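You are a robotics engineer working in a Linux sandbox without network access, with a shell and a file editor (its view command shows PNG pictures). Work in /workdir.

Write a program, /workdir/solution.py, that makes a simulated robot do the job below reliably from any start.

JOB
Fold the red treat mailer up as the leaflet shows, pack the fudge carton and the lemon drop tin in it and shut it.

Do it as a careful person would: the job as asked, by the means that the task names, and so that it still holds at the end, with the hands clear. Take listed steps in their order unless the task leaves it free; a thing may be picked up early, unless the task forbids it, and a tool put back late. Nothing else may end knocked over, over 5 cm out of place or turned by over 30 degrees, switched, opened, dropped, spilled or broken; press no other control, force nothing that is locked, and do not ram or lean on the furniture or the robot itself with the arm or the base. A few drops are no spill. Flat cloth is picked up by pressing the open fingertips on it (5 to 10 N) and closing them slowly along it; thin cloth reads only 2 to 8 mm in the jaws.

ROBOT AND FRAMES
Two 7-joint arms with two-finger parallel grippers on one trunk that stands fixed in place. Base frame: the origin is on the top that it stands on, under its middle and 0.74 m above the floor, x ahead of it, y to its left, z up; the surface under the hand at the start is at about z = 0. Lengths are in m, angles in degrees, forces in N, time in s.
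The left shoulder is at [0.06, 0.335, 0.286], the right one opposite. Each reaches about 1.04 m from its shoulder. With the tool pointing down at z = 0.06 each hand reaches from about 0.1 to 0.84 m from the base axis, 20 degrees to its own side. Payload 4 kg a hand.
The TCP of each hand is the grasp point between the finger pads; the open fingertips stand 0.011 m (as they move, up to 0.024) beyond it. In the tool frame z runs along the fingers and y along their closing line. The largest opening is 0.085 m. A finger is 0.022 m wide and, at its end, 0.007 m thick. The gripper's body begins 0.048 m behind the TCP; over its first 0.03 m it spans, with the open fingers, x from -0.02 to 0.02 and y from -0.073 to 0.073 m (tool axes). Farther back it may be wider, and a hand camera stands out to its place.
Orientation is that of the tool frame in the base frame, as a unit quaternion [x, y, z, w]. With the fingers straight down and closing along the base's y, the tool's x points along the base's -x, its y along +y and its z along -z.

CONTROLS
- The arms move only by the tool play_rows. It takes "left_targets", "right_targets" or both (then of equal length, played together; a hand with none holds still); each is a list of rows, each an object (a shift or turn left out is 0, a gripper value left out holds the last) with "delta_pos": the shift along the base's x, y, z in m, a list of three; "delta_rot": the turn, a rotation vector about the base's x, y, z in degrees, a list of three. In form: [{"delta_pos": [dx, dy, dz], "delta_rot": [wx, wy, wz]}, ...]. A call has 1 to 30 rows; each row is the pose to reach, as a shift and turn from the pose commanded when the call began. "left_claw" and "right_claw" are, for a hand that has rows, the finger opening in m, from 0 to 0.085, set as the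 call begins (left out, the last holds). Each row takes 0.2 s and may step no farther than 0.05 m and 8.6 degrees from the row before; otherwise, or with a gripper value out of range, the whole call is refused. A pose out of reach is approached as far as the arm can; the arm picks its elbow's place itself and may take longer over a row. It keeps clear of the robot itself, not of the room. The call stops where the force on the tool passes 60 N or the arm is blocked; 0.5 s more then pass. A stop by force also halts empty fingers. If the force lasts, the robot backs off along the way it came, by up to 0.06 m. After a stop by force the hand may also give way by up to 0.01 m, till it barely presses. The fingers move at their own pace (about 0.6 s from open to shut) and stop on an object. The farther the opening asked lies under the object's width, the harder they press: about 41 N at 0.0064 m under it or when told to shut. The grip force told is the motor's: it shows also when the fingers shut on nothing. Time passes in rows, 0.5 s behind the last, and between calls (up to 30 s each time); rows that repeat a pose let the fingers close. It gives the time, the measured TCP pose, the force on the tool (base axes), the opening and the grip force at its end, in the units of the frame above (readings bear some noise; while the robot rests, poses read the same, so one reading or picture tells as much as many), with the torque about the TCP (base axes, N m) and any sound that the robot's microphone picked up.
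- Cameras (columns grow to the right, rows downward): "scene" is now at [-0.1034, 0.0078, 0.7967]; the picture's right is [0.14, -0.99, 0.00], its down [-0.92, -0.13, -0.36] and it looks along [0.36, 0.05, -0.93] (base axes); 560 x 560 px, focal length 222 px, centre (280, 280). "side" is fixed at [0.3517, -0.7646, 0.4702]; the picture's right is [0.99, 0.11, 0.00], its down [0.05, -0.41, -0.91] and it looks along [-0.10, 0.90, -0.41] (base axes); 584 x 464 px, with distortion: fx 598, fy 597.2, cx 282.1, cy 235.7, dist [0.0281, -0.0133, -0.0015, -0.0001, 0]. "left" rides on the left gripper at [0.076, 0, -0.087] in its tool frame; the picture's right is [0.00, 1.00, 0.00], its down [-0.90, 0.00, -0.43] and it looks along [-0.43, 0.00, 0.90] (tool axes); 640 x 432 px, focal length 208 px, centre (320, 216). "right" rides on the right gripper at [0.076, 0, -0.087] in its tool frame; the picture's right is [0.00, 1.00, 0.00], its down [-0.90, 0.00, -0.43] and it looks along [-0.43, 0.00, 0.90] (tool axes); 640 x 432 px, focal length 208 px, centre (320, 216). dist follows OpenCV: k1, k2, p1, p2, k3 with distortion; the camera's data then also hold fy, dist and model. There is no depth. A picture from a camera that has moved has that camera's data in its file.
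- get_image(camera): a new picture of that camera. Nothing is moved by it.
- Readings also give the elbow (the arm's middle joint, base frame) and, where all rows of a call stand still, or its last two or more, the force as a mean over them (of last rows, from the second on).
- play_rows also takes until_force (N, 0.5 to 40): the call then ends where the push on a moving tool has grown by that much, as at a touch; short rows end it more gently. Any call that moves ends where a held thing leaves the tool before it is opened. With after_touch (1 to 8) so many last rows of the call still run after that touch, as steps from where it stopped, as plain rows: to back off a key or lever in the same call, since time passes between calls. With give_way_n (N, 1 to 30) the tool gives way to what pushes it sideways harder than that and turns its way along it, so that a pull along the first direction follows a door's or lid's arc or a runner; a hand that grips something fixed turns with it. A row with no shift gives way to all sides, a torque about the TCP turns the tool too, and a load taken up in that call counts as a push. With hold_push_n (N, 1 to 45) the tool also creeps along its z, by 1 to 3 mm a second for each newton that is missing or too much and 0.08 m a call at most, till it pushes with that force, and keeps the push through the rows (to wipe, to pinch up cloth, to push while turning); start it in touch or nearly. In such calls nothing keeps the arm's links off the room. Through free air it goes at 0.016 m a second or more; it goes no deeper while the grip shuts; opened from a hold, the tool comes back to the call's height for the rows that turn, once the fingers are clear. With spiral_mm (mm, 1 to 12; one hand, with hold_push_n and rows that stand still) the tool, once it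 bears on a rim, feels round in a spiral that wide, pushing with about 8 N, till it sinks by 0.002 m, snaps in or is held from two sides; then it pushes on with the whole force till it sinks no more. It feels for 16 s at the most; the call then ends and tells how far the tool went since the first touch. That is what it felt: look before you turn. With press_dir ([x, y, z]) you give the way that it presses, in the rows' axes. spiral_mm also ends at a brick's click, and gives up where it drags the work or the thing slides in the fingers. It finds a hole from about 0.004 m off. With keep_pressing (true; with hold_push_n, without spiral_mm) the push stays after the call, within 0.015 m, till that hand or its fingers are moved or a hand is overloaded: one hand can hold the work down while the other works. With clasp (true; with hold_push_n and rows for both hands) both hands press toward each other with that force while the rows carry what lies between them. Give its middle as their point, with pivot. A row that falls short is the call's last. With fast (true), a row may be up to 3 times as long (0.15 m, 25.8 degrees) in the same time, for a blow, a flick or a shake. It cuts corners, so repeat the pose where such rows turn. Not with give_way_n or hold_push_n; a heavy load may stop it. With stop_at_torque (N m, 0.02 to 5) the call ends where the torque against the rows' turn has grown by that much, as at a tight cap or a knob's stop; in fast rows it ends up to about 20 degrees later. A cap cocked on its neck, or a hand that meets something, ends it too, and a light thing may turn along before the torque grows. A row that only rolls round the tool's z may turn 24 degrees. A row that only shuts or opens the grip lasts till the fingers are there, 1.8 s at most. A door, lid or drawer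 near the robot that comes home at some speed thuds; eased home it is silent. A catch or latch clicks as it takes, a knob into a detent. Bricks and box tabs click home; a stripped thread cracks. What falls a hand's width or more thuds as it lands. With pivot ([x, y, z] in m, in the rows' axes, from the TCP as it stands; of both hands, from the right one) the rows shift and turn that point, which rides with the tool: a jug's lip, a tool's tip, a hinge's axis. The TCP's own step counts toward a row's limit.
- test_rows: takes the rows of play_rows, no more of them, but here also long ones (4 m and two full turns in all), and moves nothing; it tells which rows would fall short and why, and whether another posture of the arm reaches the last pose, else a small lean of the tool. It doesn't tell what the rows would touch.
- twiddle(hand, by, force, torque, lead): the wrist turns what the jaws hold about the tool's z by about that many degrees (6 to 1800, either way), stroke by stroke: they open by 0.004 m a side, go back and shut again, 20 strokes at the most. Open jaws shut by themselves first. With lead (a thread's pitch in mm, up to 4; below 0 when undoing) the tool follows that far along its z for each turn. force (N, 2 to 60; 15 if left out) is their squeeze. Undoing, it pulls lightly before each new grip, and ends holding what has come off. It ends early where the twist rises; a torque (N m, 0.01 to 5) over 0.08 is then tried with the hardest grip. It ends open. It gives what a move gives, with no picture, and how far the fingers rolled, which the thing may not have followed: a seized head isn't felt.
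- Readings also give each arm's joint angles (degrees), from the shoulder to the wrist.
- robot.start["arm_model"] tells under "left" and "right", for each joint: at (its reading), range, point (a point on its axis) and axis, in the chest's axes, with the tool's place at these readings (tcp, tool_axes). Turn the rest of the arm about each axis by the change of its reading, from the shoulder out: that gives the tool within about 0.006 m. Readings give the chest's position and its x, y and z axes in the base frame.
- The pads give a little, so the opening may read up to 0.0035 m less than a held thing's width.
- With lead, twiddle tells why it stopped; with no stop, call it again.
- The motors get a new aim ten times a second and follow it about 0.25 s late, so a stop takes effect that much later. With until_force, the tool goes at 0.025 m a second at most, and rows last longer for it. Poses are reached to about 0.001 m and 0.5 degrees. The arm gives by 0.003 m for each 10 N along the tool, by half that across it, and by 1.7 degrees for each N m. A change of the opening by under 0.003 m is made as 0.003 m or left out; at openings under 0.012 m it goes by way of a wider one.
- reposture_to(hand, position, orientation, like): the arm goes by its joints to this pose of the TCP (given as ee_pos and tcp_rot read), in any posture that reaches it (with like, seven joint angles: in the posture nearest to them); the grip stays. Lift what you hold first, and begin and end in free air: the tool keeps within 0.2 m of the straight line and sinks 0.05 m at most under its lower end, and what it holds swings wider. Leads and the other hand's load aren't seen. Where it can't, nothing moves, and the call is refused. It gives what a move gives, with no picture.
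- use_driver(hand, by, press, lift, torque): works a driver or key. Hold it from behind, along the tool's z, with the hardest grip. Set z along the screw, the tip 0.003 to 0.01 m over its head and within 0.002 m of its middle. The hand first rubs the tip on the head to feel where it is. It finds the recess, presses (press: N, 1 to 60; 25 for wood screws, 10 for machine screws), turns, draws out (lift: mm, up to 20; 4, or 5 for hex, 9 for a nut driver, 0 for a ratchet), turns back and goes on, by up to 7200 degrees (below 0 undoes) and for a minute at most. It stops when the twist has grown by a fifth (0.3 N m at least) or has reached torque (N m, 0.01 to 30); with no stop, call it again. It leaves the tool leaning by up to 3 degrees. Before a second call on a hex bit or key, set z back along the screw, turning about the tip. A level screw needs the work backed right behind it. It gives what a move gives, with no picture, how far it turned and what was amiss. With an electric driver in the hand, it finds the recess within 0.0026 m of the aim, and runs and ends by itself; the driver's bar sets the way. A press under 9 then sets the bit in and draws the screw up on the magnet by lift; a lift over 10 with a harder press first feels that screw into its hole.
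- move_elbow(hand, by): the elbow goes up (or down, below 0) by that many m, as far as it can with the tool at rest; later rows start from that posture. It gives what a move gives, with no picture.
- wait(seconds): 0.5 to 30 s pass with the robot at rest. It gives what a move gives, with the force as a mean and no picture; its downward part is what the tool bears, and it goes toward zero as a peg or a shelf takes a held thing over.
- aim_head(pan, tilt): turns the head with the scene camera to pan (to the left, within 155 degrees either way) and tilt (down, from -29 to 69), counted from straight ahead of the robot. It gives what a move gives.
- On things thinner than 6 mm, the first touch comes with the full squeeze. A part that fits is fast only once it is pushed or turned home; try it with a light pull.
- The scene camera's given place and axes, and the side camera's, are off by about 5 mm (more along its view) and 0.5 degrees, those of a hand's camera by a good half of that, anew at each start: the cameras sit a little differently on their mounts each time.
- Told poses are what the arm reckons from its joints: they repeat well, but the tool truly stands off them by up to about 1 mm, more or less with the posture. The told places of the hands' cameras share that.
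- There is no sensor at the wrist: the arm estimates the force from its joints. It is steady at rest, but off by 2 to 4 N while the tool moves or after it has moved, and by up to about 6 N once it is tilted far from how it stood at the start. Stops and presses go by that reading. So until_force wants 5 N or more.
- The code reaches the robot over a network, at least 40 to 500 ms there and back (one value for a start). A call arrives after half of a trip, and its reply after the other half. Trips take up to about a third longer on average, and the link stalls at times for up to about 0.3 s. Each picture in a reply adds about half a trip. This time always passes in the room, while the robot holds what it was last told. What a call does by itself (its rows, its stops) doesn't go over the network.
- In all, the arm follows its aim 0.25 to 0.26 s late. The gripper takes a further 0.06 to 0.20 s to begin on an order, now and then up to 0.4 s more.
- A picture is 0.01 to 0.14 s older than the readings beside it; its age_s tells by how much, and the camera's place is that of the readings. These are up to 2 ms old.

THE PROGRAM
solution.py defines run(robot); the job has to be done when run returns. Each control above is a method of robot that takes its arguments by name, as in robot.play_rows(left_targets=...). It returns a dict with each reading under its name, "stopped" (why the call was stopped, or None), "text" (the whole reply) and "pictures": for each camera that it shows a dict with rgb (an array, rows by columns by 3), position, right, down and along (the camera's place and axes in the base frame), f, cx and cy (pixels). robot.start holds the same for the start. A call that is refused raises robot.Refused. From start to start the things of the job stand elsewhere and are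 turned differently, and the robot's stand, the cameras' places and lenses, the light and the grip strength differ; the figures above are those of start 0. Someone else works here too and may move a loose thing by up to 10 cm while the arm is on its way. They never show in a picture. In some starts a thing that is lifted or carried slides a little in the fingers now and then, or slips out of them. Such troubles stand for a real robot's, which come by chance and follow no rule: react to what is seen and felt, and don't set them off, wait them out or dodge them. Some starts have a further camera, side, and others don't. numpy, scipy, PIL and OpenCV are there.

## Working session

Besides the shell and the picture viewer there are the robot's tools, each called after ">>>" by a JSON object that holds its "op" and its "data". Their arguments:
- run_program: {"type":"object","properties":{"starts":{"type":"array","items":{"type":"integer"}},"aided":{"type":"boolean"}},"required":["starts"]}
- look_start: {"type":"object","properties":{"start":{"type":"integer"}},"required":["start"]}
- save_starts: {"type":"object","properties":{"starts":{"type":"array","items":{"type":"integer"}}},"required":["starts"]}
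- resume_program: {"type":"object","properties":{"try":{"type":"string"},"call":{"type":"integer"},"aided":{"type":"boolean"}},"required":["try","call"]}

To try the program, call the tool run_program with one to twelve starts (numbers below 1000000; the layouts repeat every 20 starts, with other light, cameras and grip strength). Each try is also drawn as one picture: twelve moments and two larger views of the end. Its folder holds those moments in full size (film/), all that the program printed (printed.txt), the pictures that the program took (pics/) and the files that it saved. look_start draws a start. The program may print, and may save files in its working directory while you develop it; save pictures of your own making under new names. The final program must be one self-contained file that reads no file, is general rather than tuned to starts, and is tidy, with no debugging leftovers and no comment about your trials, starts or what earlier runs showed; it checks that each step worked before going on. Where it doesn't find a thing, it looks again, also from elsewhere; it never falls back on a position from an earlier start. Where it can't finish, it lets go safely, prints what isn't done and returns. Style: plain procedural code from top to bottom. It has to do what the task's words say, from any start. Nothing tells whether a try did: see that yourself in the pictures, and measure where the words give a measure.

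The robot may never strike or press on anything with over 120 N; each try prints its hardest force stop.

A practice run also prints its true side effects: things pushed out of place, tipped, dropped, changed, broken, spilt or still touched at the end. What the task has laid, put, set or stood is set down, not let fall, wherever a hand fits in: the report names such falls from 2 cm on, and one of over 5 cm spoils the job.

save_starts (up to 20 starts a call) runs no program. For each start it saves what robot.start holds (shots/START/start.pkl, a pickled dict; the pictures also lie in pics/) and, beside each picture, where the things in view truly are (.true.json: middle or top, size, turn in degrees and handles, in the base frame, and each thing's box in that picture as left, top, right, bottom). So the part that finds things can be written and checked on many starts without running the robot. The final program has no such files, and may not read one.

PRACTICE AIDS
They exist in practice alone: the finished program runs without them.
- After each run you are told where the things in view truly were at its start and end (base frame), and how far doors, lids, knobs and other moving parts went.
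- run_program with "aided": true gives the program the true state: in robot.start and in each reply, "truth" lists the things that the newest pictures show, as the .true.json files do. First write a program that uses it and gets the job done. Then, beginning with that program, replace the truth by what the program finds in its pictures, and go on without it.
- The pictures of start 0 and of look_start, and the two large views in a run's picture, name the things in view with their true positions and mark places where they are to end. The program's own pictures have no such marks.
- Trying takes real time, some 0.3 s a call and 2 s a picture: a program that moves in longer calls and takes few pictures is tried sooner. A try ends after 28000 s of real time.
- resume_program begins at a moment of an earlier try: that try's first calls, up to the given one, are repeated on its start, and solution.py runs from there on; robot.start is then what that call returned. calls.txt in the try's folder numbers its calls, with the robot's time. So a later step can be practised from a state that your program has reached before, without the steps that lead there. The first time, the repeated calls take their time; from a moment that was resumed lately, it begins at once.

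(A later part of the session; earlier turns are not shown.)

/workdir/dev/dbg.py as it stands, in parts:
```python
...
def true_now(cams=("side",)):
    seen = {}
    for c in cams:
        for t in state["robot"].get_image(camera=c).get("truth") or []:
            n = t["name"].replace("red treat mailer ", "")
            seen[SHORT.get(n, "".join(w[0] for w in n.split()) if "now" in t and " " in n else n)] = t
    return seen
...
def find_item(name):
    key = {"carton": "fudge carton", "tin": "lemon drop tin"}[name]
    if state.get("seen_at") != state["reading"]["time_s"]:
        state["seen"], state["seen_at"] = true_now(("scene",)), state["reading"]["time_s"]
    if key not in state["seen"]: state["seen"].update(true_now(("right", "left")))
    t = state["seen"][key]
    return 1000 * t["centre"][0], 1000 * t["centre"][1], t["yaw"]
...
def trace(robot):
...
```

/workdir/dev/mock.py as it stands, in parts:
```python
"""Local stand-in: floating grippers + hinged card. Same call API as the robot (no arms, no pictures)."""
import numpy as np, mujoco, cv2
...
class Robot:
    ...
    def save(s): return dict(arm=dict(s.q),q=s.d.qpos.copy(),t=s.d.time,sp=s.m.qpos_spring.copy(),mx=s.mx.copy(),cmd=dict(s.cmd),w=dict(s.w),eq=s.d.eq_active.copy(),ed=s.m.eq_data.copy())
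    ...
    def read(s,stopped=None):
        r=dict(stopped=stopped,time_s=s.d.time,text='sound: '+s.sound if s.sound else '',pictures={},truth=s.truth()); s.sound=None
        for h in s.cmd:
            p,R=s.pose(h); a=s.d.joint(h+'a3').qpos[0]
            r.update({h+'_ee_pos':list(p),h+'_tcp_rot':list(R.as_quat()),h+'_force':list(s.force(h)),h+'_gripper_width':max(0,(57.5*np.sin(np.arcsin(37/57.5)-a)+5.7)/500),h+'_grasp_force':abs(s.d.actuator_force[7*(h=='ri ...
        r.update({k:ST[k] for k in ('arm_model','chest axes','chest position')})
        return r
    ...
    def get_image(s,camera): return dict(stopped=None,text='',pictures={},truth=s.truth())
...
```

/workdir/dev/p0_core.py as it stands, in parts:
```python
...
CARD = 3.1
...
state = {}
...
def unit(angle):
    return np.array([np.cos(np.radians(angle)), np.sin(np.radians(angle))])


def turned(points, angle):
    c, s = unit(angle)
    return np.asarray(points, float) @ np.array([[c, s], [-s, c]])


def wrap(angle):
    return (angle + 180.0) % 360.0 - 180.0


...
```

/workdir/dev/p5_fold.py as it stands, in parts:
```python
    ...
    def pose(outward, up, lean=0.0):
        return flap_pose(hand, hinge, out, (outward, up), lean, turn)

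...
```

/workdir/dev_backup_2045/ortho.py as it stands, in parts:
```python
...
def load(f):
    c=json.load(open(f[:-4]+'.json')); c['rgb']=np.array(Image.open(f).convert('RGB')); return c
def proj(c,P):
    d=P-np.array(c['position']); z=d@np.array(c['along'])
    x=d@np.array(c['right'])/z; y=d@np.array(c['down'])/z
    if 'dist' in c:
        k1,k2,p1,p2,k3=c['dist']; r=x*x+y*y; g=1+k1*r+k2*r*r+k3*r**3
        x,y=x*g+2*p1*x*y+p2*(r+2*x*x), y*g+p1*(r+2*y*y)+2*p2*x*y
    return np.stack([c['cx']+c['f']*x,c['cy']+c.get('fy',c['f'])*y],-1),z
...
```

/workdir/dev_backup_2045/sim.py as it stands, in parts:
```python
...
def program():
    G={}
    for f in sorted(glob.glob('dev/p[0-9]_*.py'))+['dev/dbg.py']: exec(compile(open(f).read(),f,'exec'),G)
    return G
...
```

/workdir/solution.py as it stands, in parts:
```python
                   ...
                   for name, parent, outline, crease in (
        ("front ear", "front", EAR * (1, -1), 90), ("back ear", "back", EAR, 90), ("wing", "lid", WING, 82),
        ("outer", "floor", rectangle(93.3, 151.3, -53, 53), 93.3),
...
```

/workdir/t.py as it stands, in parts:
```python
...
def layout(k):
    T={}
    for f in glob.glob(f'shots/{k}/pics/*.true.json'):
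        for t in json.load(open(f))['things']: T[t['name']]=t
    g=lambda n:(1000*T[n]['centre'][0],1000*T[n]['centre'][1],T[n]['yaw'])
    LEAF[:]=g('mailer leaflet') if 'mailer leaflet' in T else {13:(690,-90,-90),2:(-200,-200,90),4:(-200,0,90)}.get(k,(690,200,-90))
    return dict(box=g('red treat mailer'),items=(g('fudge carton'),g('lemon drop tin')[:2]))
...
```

View /workdir/v.png

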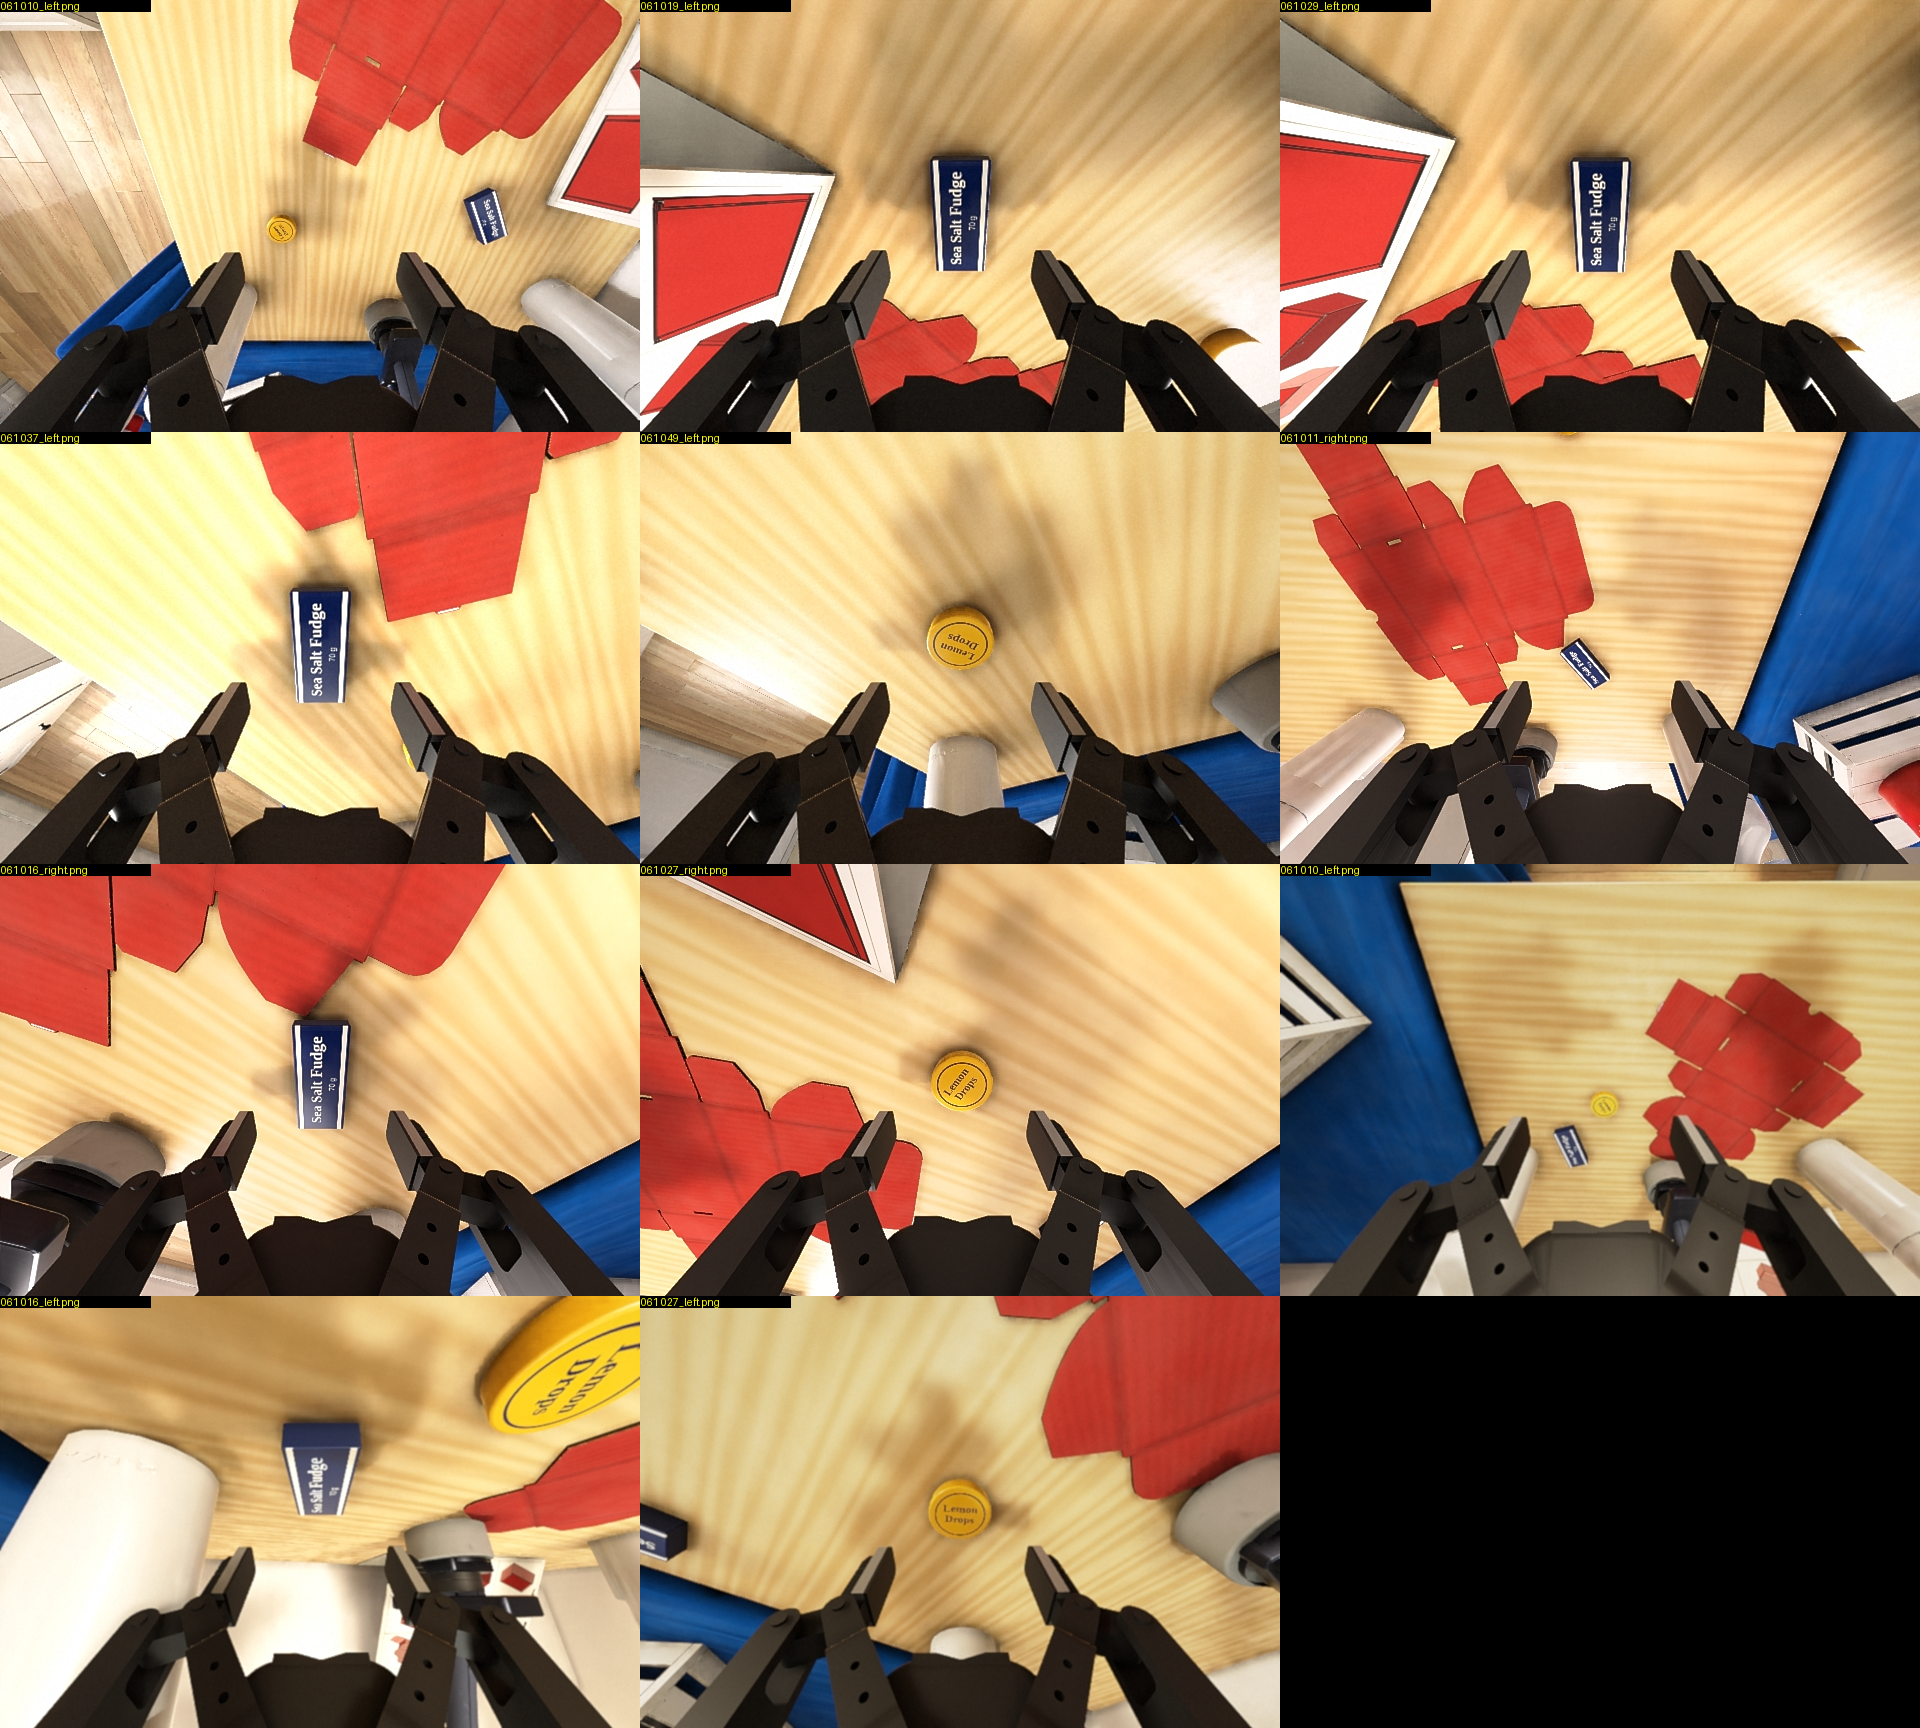

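```bash
cd /workdir; cat > dev/p2_see.py <<'E'


# ---------------------------------------------------------------- the shapes of the things
# The mailer's frame has its origin in the middle of the floor panel, x along the long side and y toward the lid.

def rim(corners):
    """Points all round an outline, 8 mm apart at the most."""
    corners = np.array(corners, float)
    return np.vstack([np.linspace(a, b, int(np.linalg.norm(b - a) / 8) + 1, endpoint=False)
                      for a, b in zip(corners, np.roll(corners, -1, 0))])


def rectangle(x0, x1, y0, y1):
    return rim([(x0, y0), (x1, y0), (x1, y1), (x0, y1)])


EAR = rim([(90, 54), (133, 54), (137, 58), (137, 91), (114, 105.5), (90, 107)])
WING = rim([(82, 112), (92, 113.5), (103, 119), (116, 132), (131, 154), (131, 185), (82, 202)])
TUCK = rim([(-77, 209.1), (77, 209.1), (77, 245), (71, 256), (60, 261), (-60, 261), (-71, 256), (-77, 245)])
INNER = rim([(158, -48.5), (213.8, -45.5), (213.8, 45.5), (158, 48.5)])
# Each panel: the one it hangs on, its outline in the flat blank, and its crease's distance and direction.
PANELS = {"floor": (None, rectangle(-93.3, 93.3, -51.4, 51.4), 0.0, 0),
          "front": ("floor", rectangle(-90, 90, -109.4, -51.4), 51.4, -90),
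          "back": ("floor", rectangle(-90, 90, 51.4, 109.4), 51.4, 90),
          "lid": ("back", rectangle(-82, 82, 109.4, 209.1), 109.4, 90),
          "tuck": ("lid", TUCK, 209.1, 90)}
PANELS.update({name + mark: (parent.replace("*", mark), outline * (end, 1), crease, 90 - 90 * end)
               for end, mark in ((1, "+"), (-1, "-")) for name, parent, outline, crease in (
                   ("front ear", "front", EAR * (1, -1), 90.0), ("back ear", "back", EAR, 90.0),
                   ("wing", "lid", WING, 82.0), ("outer", "floor", rectangle(93.3, 151.3, -53, 53), 93.3),
                   ("top", "outer*", rectangle(151.3, 158, -49, 49), 151.3), ("inner", "top*", INNER, 158.0))})
ITEMS = {"carton": (rectangle(-47.5, 47.5, -21, 21), 18.0), "tin": (25.5 * unit(np.arange(0, 360, 10)).T, 17.0)}
# Mixes of red, green and blue in which each thing stands out from the table and from the others.
TINTS = {"mailer": (1.0, -1.3, 0.0), "carton": (-1.0, 0.0, 1.0), "tin": (0.0, 1.0, -2.0)}


def sheets(thing, pose, folds):
    """The thing at this pose as flat outlines in the base frame, each with its normal."""
    spin, shift = Rotation.from_euler("z", pose[2], degrees=True).as_matrix(), np.r_[pose[:2], CARD / 2]
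    if thing in ITEMS:
        outline, height = ITEMS[thing]
        return [(outline @ spin.T[:2] + shift + (0, 0, z - CARD), spin[:, 2]) for z in (0.0, height)]
    frames = {None: (spin, shift)}
    for name, (parent, outline, crease, way) in PANELS.items():
        spin, shift = frames[parent]
        hinge = np.r_[crease * unit(way), 0.0]
        folded = spin @ cv2.Rodrigues(np.r_[unit(way - 90), 0.0] * np.radians(folds.get(name, 0.0)))[0]
        frames[name] = folded, shift + (spin - folded) @ hinge
    return [(panel[1] @ frames[name][0].T[:2] + frames[name][1], frames[name][0][:, 2])
            for name, panel in PANELS.items()]


# ---------------------------------------------------------------- seeing

def as_view(camera, picture):
    return {"camera": camera, "rgb": picture["rgb"].astype(np.float32), "place": 1000 * np.array(picture["position"]),
            "axes": np.array([picture["right"], picture["down"], picture["along"]]), "f": picture["f"],
            "centre": np.array([picture["cx"], picture["cy"]]) - 0.5}


def look(*cameras):
    return [as_view(camera, state["robot"].get_image(camera=camera)["pictures"][camera]) for camera in cameras]


def project(view, points):
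    """Pixels of base frame points, allowing for how the camera really sits on its mount."""
    mount = state["mounts"][view["camera"]]
    local = (points - view["place"]) @ view["axes"].T
    local = local + mount[:3] + np.cross(np.radians(mount[3:]), local)
    return view["centre"] + view["f"] * local[..., :2] / np.maximum(local[..., 2:], 10.0)


def sample(image, pixels, outside=0.0):
    return cv2.remap(image, pixels.astype(np.float32), None, cv2.INTER_LINEAR, borderValue=outside)


def faces(view, shape):
    """The outlines of a shape's faces that are turned toward the camera."""
    return [points + CARD / 2 * normal * np.sign(normal @ (view["place"] - points[0])) for points, normal in shape]


def silhouette(size, outlines):
    mask = np.zeros(size, np.uint8)
    for outline in outlines:
        cv2.fillPoly(mask, [np.round(16 * outline).astype(np.int32)], 1, shift=4)
    return mask


def colour_map(thing, view):
    """From 0 to 1, how much each pixel has the thing's colour."""
    return np.clip(view["rgb"] @ np.float32(TINTS[thing]) / (view["rgb"].max(2) + 20) / 0.3, 0, 1)


def search(thing, view, around, reach, turns, folds):
    """The pose within reach of 'around' where the thing's silhouette best covers its colour, and how well."""
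    step, shape = 2.5, sheets(thing, (0, 0, 0), folds)
    points = np.vstack([points for points, normal in shape])
    level, half = points[:, 2].mean(), int(np.linalg.norm(points - points * (0, 0, 1) / 2, axis=1).max() / step) + 12
    span = step * np.arange(-half - int(reach / step), half + int(reach / step) + 1)
    grid = np.dstack(np.meshgrid(around[0] + span, around[1] + span) + (np.full((len(span),) * 2, level),))
    seen, best = sample(colour_map(thing, view), project(view, grid)), (-1.0, around)
    for yaw in around[2] + np.array(turns):
        rays = [points - view["place"] for points in faces(view, sheets(thing, (*around[:2], yaw), folds))]
        flat = [view["place"][:2] + ray[:, :2] / np.minimum(ray[:, 2:], -1) * (level - view["place"][2]) for ray in rays]
        inside = silhouette((2 * half + 1,) * 2, [(outline - around[:2]) / step + half for outline in flat])
        border = cv2.dilate(inside, np.ones((11, 11))) - inside
        scores = cv2.matchTemplate(seen, np.float32(inside / inside.sum() - border / border.sum()), cv2.TM_CCORR)
        _, score, _, spot = cv2.minMaxLoc(scores)
        best = max(best, (score, np.r_[around[:2] + span[np.array(spot) + half], yaw]), key=lambda pair: pair[0])
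    return best[1], best[0]


def edges(thing, view, shape, reach):
    """For the points of a shape's silhouette: which they are, their normals, and where the picture has an edge."""
    outlines = [project(view, points) for points in faces(view, shape)]
    mask = silhouette(view["rgb"].shape[:2], outlines)
    pixels = np.vstack(outlines)
    normals = np.vstack([turned(np.roll(outline, -1, 0) - np.roll(outline, 1, 0), -90)
                         * np.sign(cv2.contourArea(np.float32(outline), True)) for outline in outlines])
    normals /= np.linalg.norm(normals, axis=1, keepdims=True) + 1e-9
    within, beyond = sample(mask, pixels[:, None] + normals[:, None] * [[-1.5], [2.0]]).T
    offsets = np.arange(-reach - 1, reach + 1.1, 0.5)
    profiles = sample(view["rgb"] @ np.float32(TINTS[thing]), pixels[:, None] + normals[:, None] * offsets[:, None],
                      np.nan)
    chosen = np.flatnonzero((within > beyond) & np.isfinite(profiles).all(1))
    drops = profiles[chosen, :-4] - profiles[chosen, 4:]
    peak = drops.argmax(1)
    weights = np.maximum(drops - 0.7 * drops.max(1, keepdims=True), 1e-6) * (
        np.abs(np.arange(drops.shape[1]) - peak[:, None]) <= 3)
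    offset = weights @ offsets[2:-2] / weights.sum(1)
    sharp = (drops.max(1) > 30) & (np.abs(offsets[2:-2][peak]) < reach)
    found = chosen[sharp]
    return found, normals[found], (pixels[found] * normals[found]).sum(1) + offset[sharp], len(chosen)


def fit(thing, views, pose, folds, loose=(), calibrate=False):
    """Refine a pose, the 'loose' folds and, if asked, the cameras' mounts until the edges match the pictures.

    Gives the pose, the folds and, for each view, the share of the silhouette that lies on an edge.
    """
    cameras = sorted({view["camera"] for view in views}) if calibrate else []
    start = np.r_[pose, [folds.get(name, 0.0) for name in loose], np.zeros(6 * len(cameras))]
    spread = np.r_[30, 30, 15, [10] * len(loose), [1, 1, 1, 0.1, 0.1, 0.1] * len(cameras)]

    def shape_for(values):
        state["mounts"].update(zip(cameras, values[3 + len(loose):].reshape(-1, 6)))
        return sheets(thing, values, {**folds, **dict(zip(loose, values[3:]))})

    def misses(values):
        shape = shape_for(values)
        return [(project(view, np.vstack(faces(view, shape))[found]) * normals).sum(1) - aims
                for view, (found, normals, aims, _) in zip(views, traced)]
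    values = start
    for reach in (12, 8, 5, 3, 2.5, 2.5):
        shape = shape_for(values)
        traced = [edges(thing, view, shape, reach) for view in views]
        miss = np.concatenate(misses(values))
        slopes = np.array([np.concatenate(misses(values + 0.01 * step)) - miss for step in np.diag(spread)]).T / 0.01
        change = np.zeros(len(values))
        for scale in (reach, reach / 2, reach / 4, reach / 4):
            weighted = slopes.T / (1 + ((miss + slopes @ change) / scale) ** 2) ** 2
            change = -np.linalg.solve(weighted @ slopes + np.eye(len(values)), weighted @ miss + (values - start) / spread)
        values = values + change * spread
    shares = [np.sum(np.abs(miss) < 1.2) / max(trace[3], 25) for miss, trace in zip(misses(values), traced)]
    return values[:3], {**folds, **dict(zip(loose, values[3:]))}, np.array(shares)
E
cat > dev/vis.py <<'E'
import sys,glob,json,time,os; sys.path.insert(0,'dev')
import numpy as np,cv2
from ortho import load
from PIL import Image
G={}
for f in sorted(glob.glob('dev/p[0-9]_*.py')): exec(compile(open(f).read(),f,'exec'),G)
globals().update(G)
def reset(): state['mounts']={c:np.zeros(6) for c in('scene','left','right')}
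def V(f):
    v=as_view(f[:-4].split('_')[-1],load(f));v['file']=f;return v
def truth(*fs):
    T={}
    for f in fs:
        g=f[:-4]+'.true.json'
        if os.path.exists(g):
            for t in json.load(open(g))['things']: T[t['name']]=t
    return T
def tp(T,n):
    t=T[{'mailer':'red treat mailer','carton':'fudge carton','tin':'lemon drop tin'}[n]];return np.array([1000*t['centre'][0],1000*t['centre'][1],t['yaw']])
def draw(v,thing,pose,folds,zoom=2):
    im=cv2.resize(v['rgb'].astype(np.uint8),None,fx=zoom,fy=zoom,interpolation=cv2.INTER_CUBIC)
    sh=sheets(thing,pose,folds);O=[project(v,p) for p in faces(v,sh)];P=np.vstack(O)
    for o in O: cv2.polylines(im,[np.round(16*((o+.5)*zoom-.5)).astype(np.int32)],True,(0,255,255),1,16,4)
    f,n,a,_=edges(thing,v,sh,2.5)
    for p,m in zip(P[f],(P[f]*n).sum(1)-a): cv2.circle(im,tuple(np.round((p+.5)*zoom).astype(int)),2,(0,255,0) if abs(m)<1.2 else (255,0,255),-1)
    return im
np.set_printoptions(precision=1,suppress=True,linewidth=200)
reset()
E
ls runs/061_start1/pics | head -30 | tr '\n' ' '
cat > t4.py <<'E'
import sys; sys.path.insert(0,'dev')
from vis import *
for k in range(20):
    reset();fs=[f'shots/{k}/pics/000_{c}.png' for c in('scene','left','right')];vs=[V(f) for f in fs];T=truth(*fs);t=time.time();out='%2d '%k
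    for n,turns in(('mailer',range(0,360,6)),('carton',range(0,180,12)),('tin',[0])):
        p,s=search(n,vs[0],np.array([330.,0,0]),480,turns,{})
        q,_,sh=fit(n,vs if n=='mailer' else vs[:1],p,{},calibrate=n=='mailer')
        e=q-tp(T,n);e[2]=wrap(e[2]) if n=='mailer' else wrap(2*e[2])/2*(n=='carton')
        out+=' | %s %.2f %s %s'%(n[0],s,e,np.round(100*sh).astype(int))
    print(out,'%.1fs'%(time.time()-t))
E
python3 t4.py
```

```text
000_left.json 000_left.png 000_right.json 000_right.png 000_scene.json 000_scene.png 000_side.json 000_side.png 005_left.json 005_left.png 006_right.json 006_right.png 007_scene.json 007_scene.png 010_left.json 010_left.png 011_right.json 011_right.png 012_scene.json 012_scene.png 013_scene.json 013_scene.png 014_scene.json 014_scene.png 016_right.json 016_right.png 025_scene.json 025_scene.png 026_scene.json 026_scene.png  0  | m 0.78 [0.5 3.5 0.1] [99 98 94] | c 0.48 [  32.5 -232.4    0.6] [39] | t 0.63 [2.1 3.6 0. ] [81] 0.7s
 1  | m 0.83 [ 0.7 -7.1  0.5] [ 88 100  76] | c 0.51 [-332.3 -126.    24.4] [44] | t 0.64 [ 4.9 -4.8 -0. ] [90] 0.6s
 2  | m 0.82 [ 2.5 -1.9 -0.5] [92 94 82] | c 0.50 [154.1 203.2 -15.5] [40] | t 0.60 [ 2.2 -4.1 -0. ] [91] 0.6s
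 3  | m 0.87 [ 0.5  1.7 -0.3] [96 98 97] | c 0.54 [-1.2  1.1 -0. ] [98] | t 0.62 [-4.2  0.7  0. ] [67] 0.6s
 4  | m 0.89 [ 1.6 -1.1  0. ] [95 91 95] | c 0.51 [-125.8  305.9  -78.3] [46] | t 0.69 [-2.3 -2.1  0. ] [100] 0.6s
 5  | m 0.92 [ 1.5 -2.7  0.1] [99 98 90] | c 0.48 [  19.2 -361.9  -18.3] [46] | t 0.72 [ 2.8 -4.5 -0. ] [92] 0.7s
 6  | m 0.88 [-3.2  1.4  0.2] [95 85 96] | c 0.49 [  63.7 -271.1  -22.5] [41] | t 0.69 [-3.6 -3.6  0. ] [96] 0.6s
 7  | m 0.87 [ 1.1 -1.5  0.2] [98 96 98] | c 0.47 [-187.3 -396.6  -88.1] [38] | t 0.56 [ 1.1 -1.6 -0. ] [90] 0.6s
 8  | m 0.94 [-1.7  0.4 -0. ] [97 99 94] | c 0.55 [-3.  -2.8  0. ] [98] | t 0.62 [-5.1 -0.3  0. ] [86] 0.6s
 9  | m 0.81 [ 0.9  2.9 -0.2] [90 55 97] | c 0.52 [-0.2 -1.1 -0.4] [100] | t 0.59 [-1.3 -4.3 -0. ] [84] 0.6s
10  | m 0.88 [ 2.6  0.9 -0. ] [92 98 98] | c 0.50 [-113.4 -327.4   89.5] [45] | t 0.63 [1.9 4.6 0. ] [92] 0.6s
11  | m 0.94 [-0.6 -0.8 -0.5] [99 97 95] | c 0.54 [-1.4 -0.3 -0.7] [78] | t 0.69 [-0.8 -0.   0. ] [98] 0.6s
12  | m 0.84 [1.7 0.9 0.3] [99 98 99] | c 0.49 [ -64.4 -404.7    3.3] [41] | t 0.70 [ 2.9 -1.  -0. ] [88] 0.6s
13  | m 0.90 [ 1.4  1.6 -0.1] [99 97 96] | c 0.57 [5.2 1.2 1.3] [97] | t 0.64 [ 5.  -0.3  0. ] [92] 0.6s
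14  | m 0.83 [-1.4  0.5  0.2] [99 94 96] | c 0.44 [-494.8  -19.    47.3] [30] | t 0.54 [-1.9 -1.  -0. ] [56] 0.6s
15  | m 0.90 [ 0.5 -1.3 -0.2] [98 95 96] | c 0.50 [  39.2 -348.9  -36.3] [48] | t 0.63 [ 1.6 -2.4  0. ] [94] 0.6s
16  | m 0.89 [ 0.1 -1.3 -0.4] [99 98 98] | c 0.51 [-570.7  -63.2  -59.3] [47] | t 0.63 [ 0.8 -0.6 -0. ] [96] 0.6s
17  | m 0.84 [-0.6 -0.3  0.2] [97 97 93] | c 0.48 [  11.9 -302.1   49.9] [44] | t 0.65 [ 0.7 -1.1 -0. ] [96] 0.6s
18  | m 0.93 [-2.3  1.1  0.3] [98 82 90] | c 0.55 [-2.9  2.4 -0.6] [87] | t 0.61 [-1.8  0.7 -0. ] [86] 0.6s
19  | m 0.81 [-1.7  2.8  0.3] [96 76 96] | c 0.49 [-117.9 -213.4   31.8] [46] | t 0.69 [0.4 0.8 0. ] [100] 0.6s
```

```bash
cd /workdir; sed -i 's|inside / inside.sum() - border / border.sum()|inside / inside.sum() - 2 * border / border.sum()|' dev/p2_see.py; python3 t4.py | cut -d'|' -f3,4 | paste - - ; cat > t5.py <<'E'
import sys; sys.path.insert(0,'dev')
from vis import *
END={1:(290,-101,-3),2:(283,-105,0),9:(292,-100,-3),14:(286,-99,-2),15:(291,-100,-3),18:(316,-39,-2)}
for k in END:
    reset();fs=sorted(glob.glob(f'runs/061_start{k}/pics/*.png'))[4:];vs=[V(f) for f in fs];T=truth(*glob.glob(f'shots/{k}/pics/*.png'))
    p,s=search('mailer',vs[2],np.array([330.,0,0]),480,range(0,360,6),{})
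    q,_,sh=fit('mailer',vs[:5],p,{},calibrate=True);e=q-tp(T,'mailer');e[2]=wrap(e[2])
    print(k,'%.2f'%s,e,np.round(100*sh).astype(int),*[np.r_[m[:3],10*m[3:]] for m in state['mounts'].values()])
    out='   end'
    for sel in (vs[-3:],vs[-1:],vs[-2:-1],vs[-3:-2]):
        q,_,sh=fit('mailer',sel,np.array(END[k])+(6,-6,2.),{});out+=' %s%s'%(q-END[k],np.round(100*sh).astype(int))
    print(out);out='   '
    for n,turns in(('carton',range(0,180,12)),('tin',[0])):
      for v in vs[2:-3]:
        if v['camera']=='scene' and v is not vs[2] and v is not vs[5]: continue
        if v['camera']!='scene' and (v in vs[:5] if 0 else any(v is w for w in vs[:5])): continue
        p,s=search(n,v,np.array([330.,0,0]) if v['camera']=='scene' else tp(T,n)+(30,-20,40),480 if v['camera']=='scene' else 110,turns,{})
        q,_,sh=fit(n,[v],p,{});e=q-tp(T,n);e[2]=wrap(2*e[2])/2*(n=='carton')
        if v['camera']=='scene' or np.hypot(*e[:2])<40: out+=' %s:%s %.2f %s%d'%(n[0],v['camera'][0],s,e,100*sh[0])
    print(out)
E
python3 t5.py
```

```text
 c 0.44 [4.5 3.  1. ] [95] | t 0.63 [2.1 3.6 0. ] [81] 0.6s	 c 0.41 [ 5.8 -7.5  2.7] [83] | t 0.63 [ 4.9 -4.8 -0. ] [90] 0.6s
 c 0.46 [ 3.5 -5.3  0.3] [94] | t 0.59 [ 2.2 -4.1 -0. ] [91] 0.6s	 c 0.54 [-1.2  1.1 -0. ] [98] | t 0.61 [-4.2  0.7  0. ] [67] 0.6s
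 c 0.12 [-0.6 -2.2 -2.5] [88] | t 0.69 [-2.3 -2.1  0. ] [100] 0.6s	 c 0.42 [ 2.8 -3.5 -2.6] [90] | t 0.71 [ 2.8 -4.5 -0. ] [92] 0.6s
 c 0.41 [-7.6 -1.8 -1.3] [84] | t 0.68 [-3.6 -3.6  0. ] [96] 0.6s	 c 0.30 [ 1.  -2.3 -1.8] [98] | t 0.56 [ 1.1 -1.6 -0. ] [90] 0.6s
 c 0.55 [-3.  -2.8  0. ] [98] | t 0.61 [-5.1 -0.3  0. ] [86] 0.6s	 c 0.52 [-0.2 -1.1 -0.4] [100] | t 0.57 [-1.3 -4.3 -0. ] [84] 0.6s
 c 0.20 [-1.2  4.3  1.9] [94] | t 0.63 [1.9 4.6 0. ] [92] 0.6s	 c 0.54 [-1.4 -0.3 -0.7] [78] | t 0.68 [-0.8 -0.   0. ] [98] 0.6s
 c 0.31 [ 4.4 -0.4 -0. ] [94] | t 0.70 [ 2.9 -1.  -0. ] [88] 0.7s	 c 0.57 [5.2 1.2 1.3] [97] | t 0.63 [ 5.  -0.3  0. ] [92] 0.7s
 c 0.11 [-0.3 -1.2 -0.4] [91] | t 0.51 [-1.9 -1.  -0. ] [56] 0.7s	 c 0.49 [-2.1 -1.  -1.3] [75] | t 0.61 [ 1.6 -2.4  0. ] [94] 0.7s
 c 0.35 [ 0.7 -2.2  0.1] [100] | t 0.60 [ 0.8 -0.6 -0. ] [96] 0.6s	 c 0.45 [ 1.  -2.4  1.3] [94] | t 0.64 [ 0.7 -1.1 -0. ] [96] 0.6s
 c 0.55 [-2.9  2.4 -0.6] [87] | t 0.61 [-1.8  0.7 -0. ] [86] 0.6s	 c 0.38 [-1.9 -0.5  0.6] [98] | t 0.68 [0.4 0.8 0. ] [100] 0.6s
1 0.72 [-0.5 -1.3  0.3] [96 99 67 89 92] [ 3.5 -2.4 -0.2  3.7  5.6 -0.2] [ 0.5 -0.2 -0.8  0.1 -0.4 -0.8] [-0.7 -0.   4.9 -0.8 -0.2 -1.7]
   end [-0.9 -0.4  0.6][98 85 70] [ 1.1 -2.4  1.3][96] [-1.3 -0.6  0.6][87] [-0.7 -0.2  0.6][98]
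    c:s 0.39 [ 4.4 -1.9  0.1]79 c:s 0.41 [ 5.3 -1.7  1.8]81 c:r 0.33 [0.4 0.  0.2]72 t:s 0.64 [ 6.  -0.5 -0. ]98 t:s 0.64 [ 5.4 -1.  -0. ]100 t:r 0.33 [ 2.6 -0.7  0. ]51
2 0.69 [-0.3 -0.2 -0.5] [96 97 90 86 86] [ 1.1 -3.1  0.4  4.7  1.6 -0.8] [ 0.3  0.8  4.3  0.3 -1.8 -3.2] [ 0.9 -2.1  2.1  0.3 -0.2  0. ]
   end [-0.6  0.3 -0.3][96 84 98] [ 1.1 -0.2 -0.2][98] [-0.9  0.5 -0.4][83] [-0.6  0.2 -0.3][96]
    c:s 0.44 [ 2.2 -3.7  0.6]92 c:s 0.44 [ 2.1 -3.7  0.7]93 c:l 0.30 [-3.4 -1.4  0.2]88 t:s 0.62 [ 0.9 -2.6 -0. ]100 t:s 0.65 [ 0.8 -2.7 -0. ]100 t:l 0.66 [-0.8 -2.6  0. ]51 t:l 0.89 [-2.3  2.5  0. ]54
9 0.65 [0.4 0.8 0.3] [ 99 100  89  90  85] [-1.  -0.  -1.   0.5 -2.   0.8] [ 1.   0.8  7.6 -1.2  1.4  0.1] [ 0.5 -3.6  2.6  1.3  0.   1. ]
   end [-0.1  0.3  0.3][91 84 90] [-2.  -1.4 -0.1][98] [-0.   0.1  0.3][85] [-0.1  1.   0.4][98]
    c:s 0.53 [-0.1 -2.2 -0.4]95 c:s 0.54 [-0.4 -2.2 -0.8]95 c:r 0.49 [ 0.5  1.1 -0.2]86 t:s 0.54 [-0.8 -4.7 -0. ]86 t:s 0.56 [-1.1 -5.2 -0. ]84 t:r 0.57 [ 1.7 -2.2  0. ]64 t:r 0.75 [-3.3 -1.1  0. ]40
14 0.70 [ 0.4 -0.6  0.4] [97 96 98 98 96] [-1.3  1.6 -0.2 -2.1 -2.   0.1] [-0.5 -0.   0.1 -1.5  0.2  0.2] [-1.8 -2.   0.6  2.1 -1.6  1.2]
   end [ 0.4  0.2 -0.1][98 84 97] [-1.3  1.4 -0.1][99] [ 0.5 -0.2 -0.2][86] [0.6 0.2 0. ][98]
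    c:s 0.16 [ 2.9 -3.5 -0.1]95 c:s 0.17 [ 3.  -3.5  0.2]95 c:r 0.12 [-15.1  11.6 -29.8]0 t:s 0.78 [ 0.1 -2.4 -0. ]96 t:s 0.78 [ 0.8 -3.7 -0. ]98 t:r 0.87 [0.9 1.1 0. ]39
15 0.84 [ 1.4 -0.6 -0.3] [97 98 98 99 94] [ 0.7  3.1  0.  -5.   1.3  0.2] [-1.2  0.3  4.7 -1.3  1.1 -1.1] [ 0.6 -1.3  4.8  0.9  0.6 -1.6]
   end [ 0.  -0.2  0.4][96 87 98] [-1.4 -0.5  0.3][98] [-0.1 -0.1  0.4][87] [0.4 0.1 0.5][99]
    c:s 0.50 [-1.4 -0.1 -1.5]75 c:s 0.50 [-1.4 -0.1 -1.3]77 c:r 0.44 [-0.5  0.1 -0.3]84 t:s 0.70 [ 2.7 -0.7  0. ]96 t:s 0.46 [ 2.6 -0.7  0. ]72 t:r 0.70 [-3.5 -1.7  0. ]48
18 0.84 [-0.3 -0.2  0.2] [89 91 97 97 99] [ 0.1  1.   0.6 -2.1  0.2  0.7] [ 0.3  0.1 -5.5  0.4  0.  -0.2] [ 1.5 -1.2  2.6  0.9 -0.6 -0.5]
   end [-0.8 -0.4 -0.3][97 97 99] [-1.   0.4 -0.5][98] [-0.9 -1.  -0.2][97] [-0.4 -0.1 -0.2][97]
    c:s 0.54 [-1.7  1.1 -0.5]84 c:s 0.54 [-1.9  1.1 -0.9]78 c:l 0.50 [-0.9  0.5  0.2]81 c:l 0.52 [ 5.7 19.6  6.1]86 t:s 0.58 [ 1.  -1.2 -0. ]86 t:s 0.60 [ 0.9 -1.3 -0. ]84 t:l 0.31 [ -1.3 -35.4   0. ]16 t:l 0.07 [  1.7 -37.7   0. ]16 t:l 0.76 [-2.3  2.   0. ]41
```

```bash
cd /workdir; cat > t6.py <<'E'
import sys; sys.path.insert(0,'dev')
from vis import *
for w in (1,.92,.85,.78):
  TINTS['carton']=(-w,0,1);a=[];b=[]
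  for k in range(20):
    f=f'shots/{k}/pics/000_scene.png';v=V(f);T=truth(f);c=tp(T,'carton')
    a.append(search('carton',v,c,20,range(-12,13,12),{})[1])
    u=project(v,np.r_[c[:2],9]).astype(int);v['rgb'][u[1]-18:u[1]+18,u[0]-18:u[0]+18]=(215,175,100)
    b.append(search('carton',v,np.array([330.,0,0]),480,range(0,180,12),{})[1])
  print(w,np.round(100*np.sort(a)).astype(int)[:6],np.round(100*np.sort(b)).astype(int)[-6:],np.round(100*np.sort(np.array(a)-b)).astype(int)[:4])
ims=[]
for f in ('runs/061_start2/pics/027_left.png','runs/061_start15/pics/027_right.png','runs/061_start18/pics/049_left.png','runs/061_start14/pics/016_right.png'):
    v=V(f);k=f.split('start')[1].split('/')[0];T=truth(*glob.glob(f'shots/{k}/pics/*.png'));p=tp(T,'tin')
    u=project(v,np.r_[p[:2],9]).astype(int)*4
    ims.append(draw(v,'tin',fit('tin',[v],p,{})[0],{},4)[u[1]-190:u[1]+190,u[0]-190:u[0]+190])
Image.fromarray(np.hstack(ims)).save('v.png')
E
python3 t6.py
```

```text
1 [10 11 20 28 30 37] [14 16 19 21 22 23] [ 1  1  5 17]
0.92 [19 22 31 37 39 47] [17 21 23 23 25 26] [ 5  7  8 25]
0.85 [29 33 43 46 48 55] [21 23 24 25 26 27] [ 8 14 17 30]
0.78 [41 45 54 55 58 63] [24 25 25 27 27 28] [14 23 27 36]
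```

View /workdir/v.png

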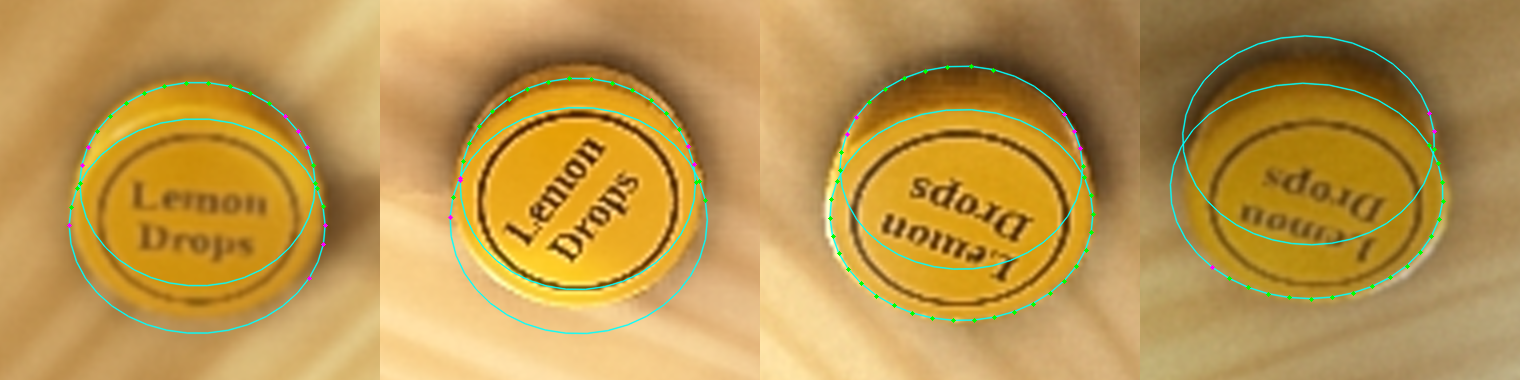

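```bash
cd /workdir; python3 - <<'E'
s=open('dev/p2_see.py').read()
s=s.replace('''ITEMS = {"carton": (rectangle(-47.5, 47.5, -21, 21), 18.0), "tin": (25.5 * unit(np.arange(0, 360, 10)).T, 17.0)}''','''CIRCLE = unit(np.arange(0, 360, 10)).T
# Each item's outline and the heights of its faces; the ring is the line printed on the tin's lid.
ITEMS = {"carton": (rectangle(-47.5, 47.5, -21, 21), (0, 18)), "tin": (25.5 * CIRCLE, (0, 17)),
         "ring": (20.0 * CIRCLE, (17,))}''')
s=s.replace('"carton": (-1.0, 0.0, 1.0), "tin": (0.0, 1.0, -2.0)}','"carton": (-0.78, 0.0, 1.0), "tin": (0.0, 1.0, -2.0), "ring": (0.7, 0.7, 0.0)}')
s=s.replace("outline, height = ITEMS[thing]","outline, heights = ITEMS[thing]").replace("for z in (0.0, height)]","for z in heights]")
s=s.replace("for reach in (12, 8, 5, 3, 2.5, 2.5):","for reach in (5, 3, 2.5, 2.5) if thing in ITEMS else (12, 8, 5, 3, 2.5, 2.5):")
open('dev/p2_see.py','w').write(s)
s=open('t5.py').read()
s=s.replace("q,_,sh=fit(n,[v],p,{})","q,_,sh=fit('ring' if n=='tin' else n,[v],p,{}) if v['camera']!='scene' else (p,0,[0])")
s=s.replace("out+=' %s:%s %.2f %s%d'%(n[0],v['camera'][0],s,e,100*sh[0])","out+=' %s:%s %.2f %s%s%d'%(n[0],v['camera'][0],s,(p-tp(T,n))[:2],e if sh[0] else '',100*sh[0])")
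s=s.replace("    print(out);out='   '","    out='   '").replace("v is not vs[2] and v is not vs[5]","v is not vs[5]")
open('t5.py','w').write(s)
E
python3 t5.py | grep "c:s"
```

```text
    c:s 0.63 [ 8. -5.]0 c:r 0.68 [-2.5  2.5][0.5 0.  0.6]45 t:s 0.64 [4.5 0.5]0 t:r 0.33 [-10.    2.5][-5.8  2.5  0. ]52
    c:s 0.64 [ 2.  -0.5]0 c:l 0.63 [-2.5  2.5][-3.3 -1.7  1. ]66 t:s 0.65 [ 1.5 -3.5]0 t:l 0.66 [-5.  0.][-4.7  1.1  0. ]25 t:l 0.89 [-2.5  0. ][-2.8  1.1  0. ]47
    c:s 0.79 [ 0.  -2.5]0 c:r 0.66 [-2.5  5. ][ 0.1  1.7 -0.4]68 t:s 0.56 [-2.5 -6. ]0 t:r 0.57 [0. 0.][ 1.8 -2.1  0. ]55 t:r 0.75 [0. 0.][-1.1 -0.4  0. ]50
    c:s 0.55 [ 4.5 -6.5]0 c:r 0.17 [-25.   17.5]0 t:s 0.78 [-0.5 -5.5]0 t:r 0.87 [0.  2.5][-1.8  2.1  0. ]52
    c:s 0.69 [ 0. -3.]0 c:r 0.73 [-2.5  0. ][-0.4  0.3 -0.5]71 t:s 0.46 [ 1. -1.]0 t:r 0.70 [0.  2.5][-1.3  0.1  0. ]50
    c:s 0.72 [2.  2.5]0 c:l 0.69 [-2.5  2.5][-1.3  0.4  0.3]71 c:l 0.73 [ 5.  22.5][ 5.2 19.7  6.6]78 t:s 0.60 [0.  0.5]0 t:l 0.31 [ -2.5 -30. ][ -4.  -27.5   0. ]13 t:l 0.07 [-12.5 -35. ][-12.5 -33.9   0. ]2 t:l 0.76 [-2.5  0. ][-2.3  0.9  0. ]52
```

```bash
cd /workdir; cat > t6.py <<'E'
import sys; sys.path.insert(0,'dev')
from vis import *
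ims=[]
for k,f,n in ((2,'027_left','tin'),(15,'027_right','tin'),(18,'049_left','tin'),(14,'016_right','tin'),(2,'016_left','carton'),(15,'016_right','carton'),(18,'019_left','carton'),(1,'016_right','carton')):
    reset();vs=[V(f) for f in sorted(glob.glob(f'runs/061_start{k}/pics/*.png'))[4:9]];T=truth(*glob.glob(f'shots/{k}/pics/*.png'))
    fit('mailer',vs,tp(T,'mailer'),{},calibrate=True)
    v=V(f'runs/061_start{k}/pics/{f}.png');p=tp(T,n);n=n.replace('tin','ring')
    u=project(v,np.r_[p[:2],9]).astype(int);z=4 if n=='ring' else 3;u*=z
    q,_,sh=fit(n,[v],p,{});print(k,n,q-p,sh)
    ims.append(draw(v,n,q,{},z)[u[1]-200:u[1]+200,u[0]-190:u[0]+190])
Image.fromarray(np.vstack([np.hstack(ims[:4]),np.hstack(ims[4:])])).save('v.png')
E
python3 t6.py
```

```text
2 ring [-1.7  2.2  0.1] [0.5]
15 ring [-1.3 -0.6  0.1] [0.5]
18 ring [-2.2  1.   0.2] [0.5]
14 ring [-1.9  2.   0.2] [0.5]
2 carton [-3.3 -1.8  1. ] [0.7]
15 carton [-0.4  0.3 -0.4] [0.7]
18 carton [-1.2  0.4  0.3] [0.7]
1 carton [0.7 0.2 0.7] [0.4]
```

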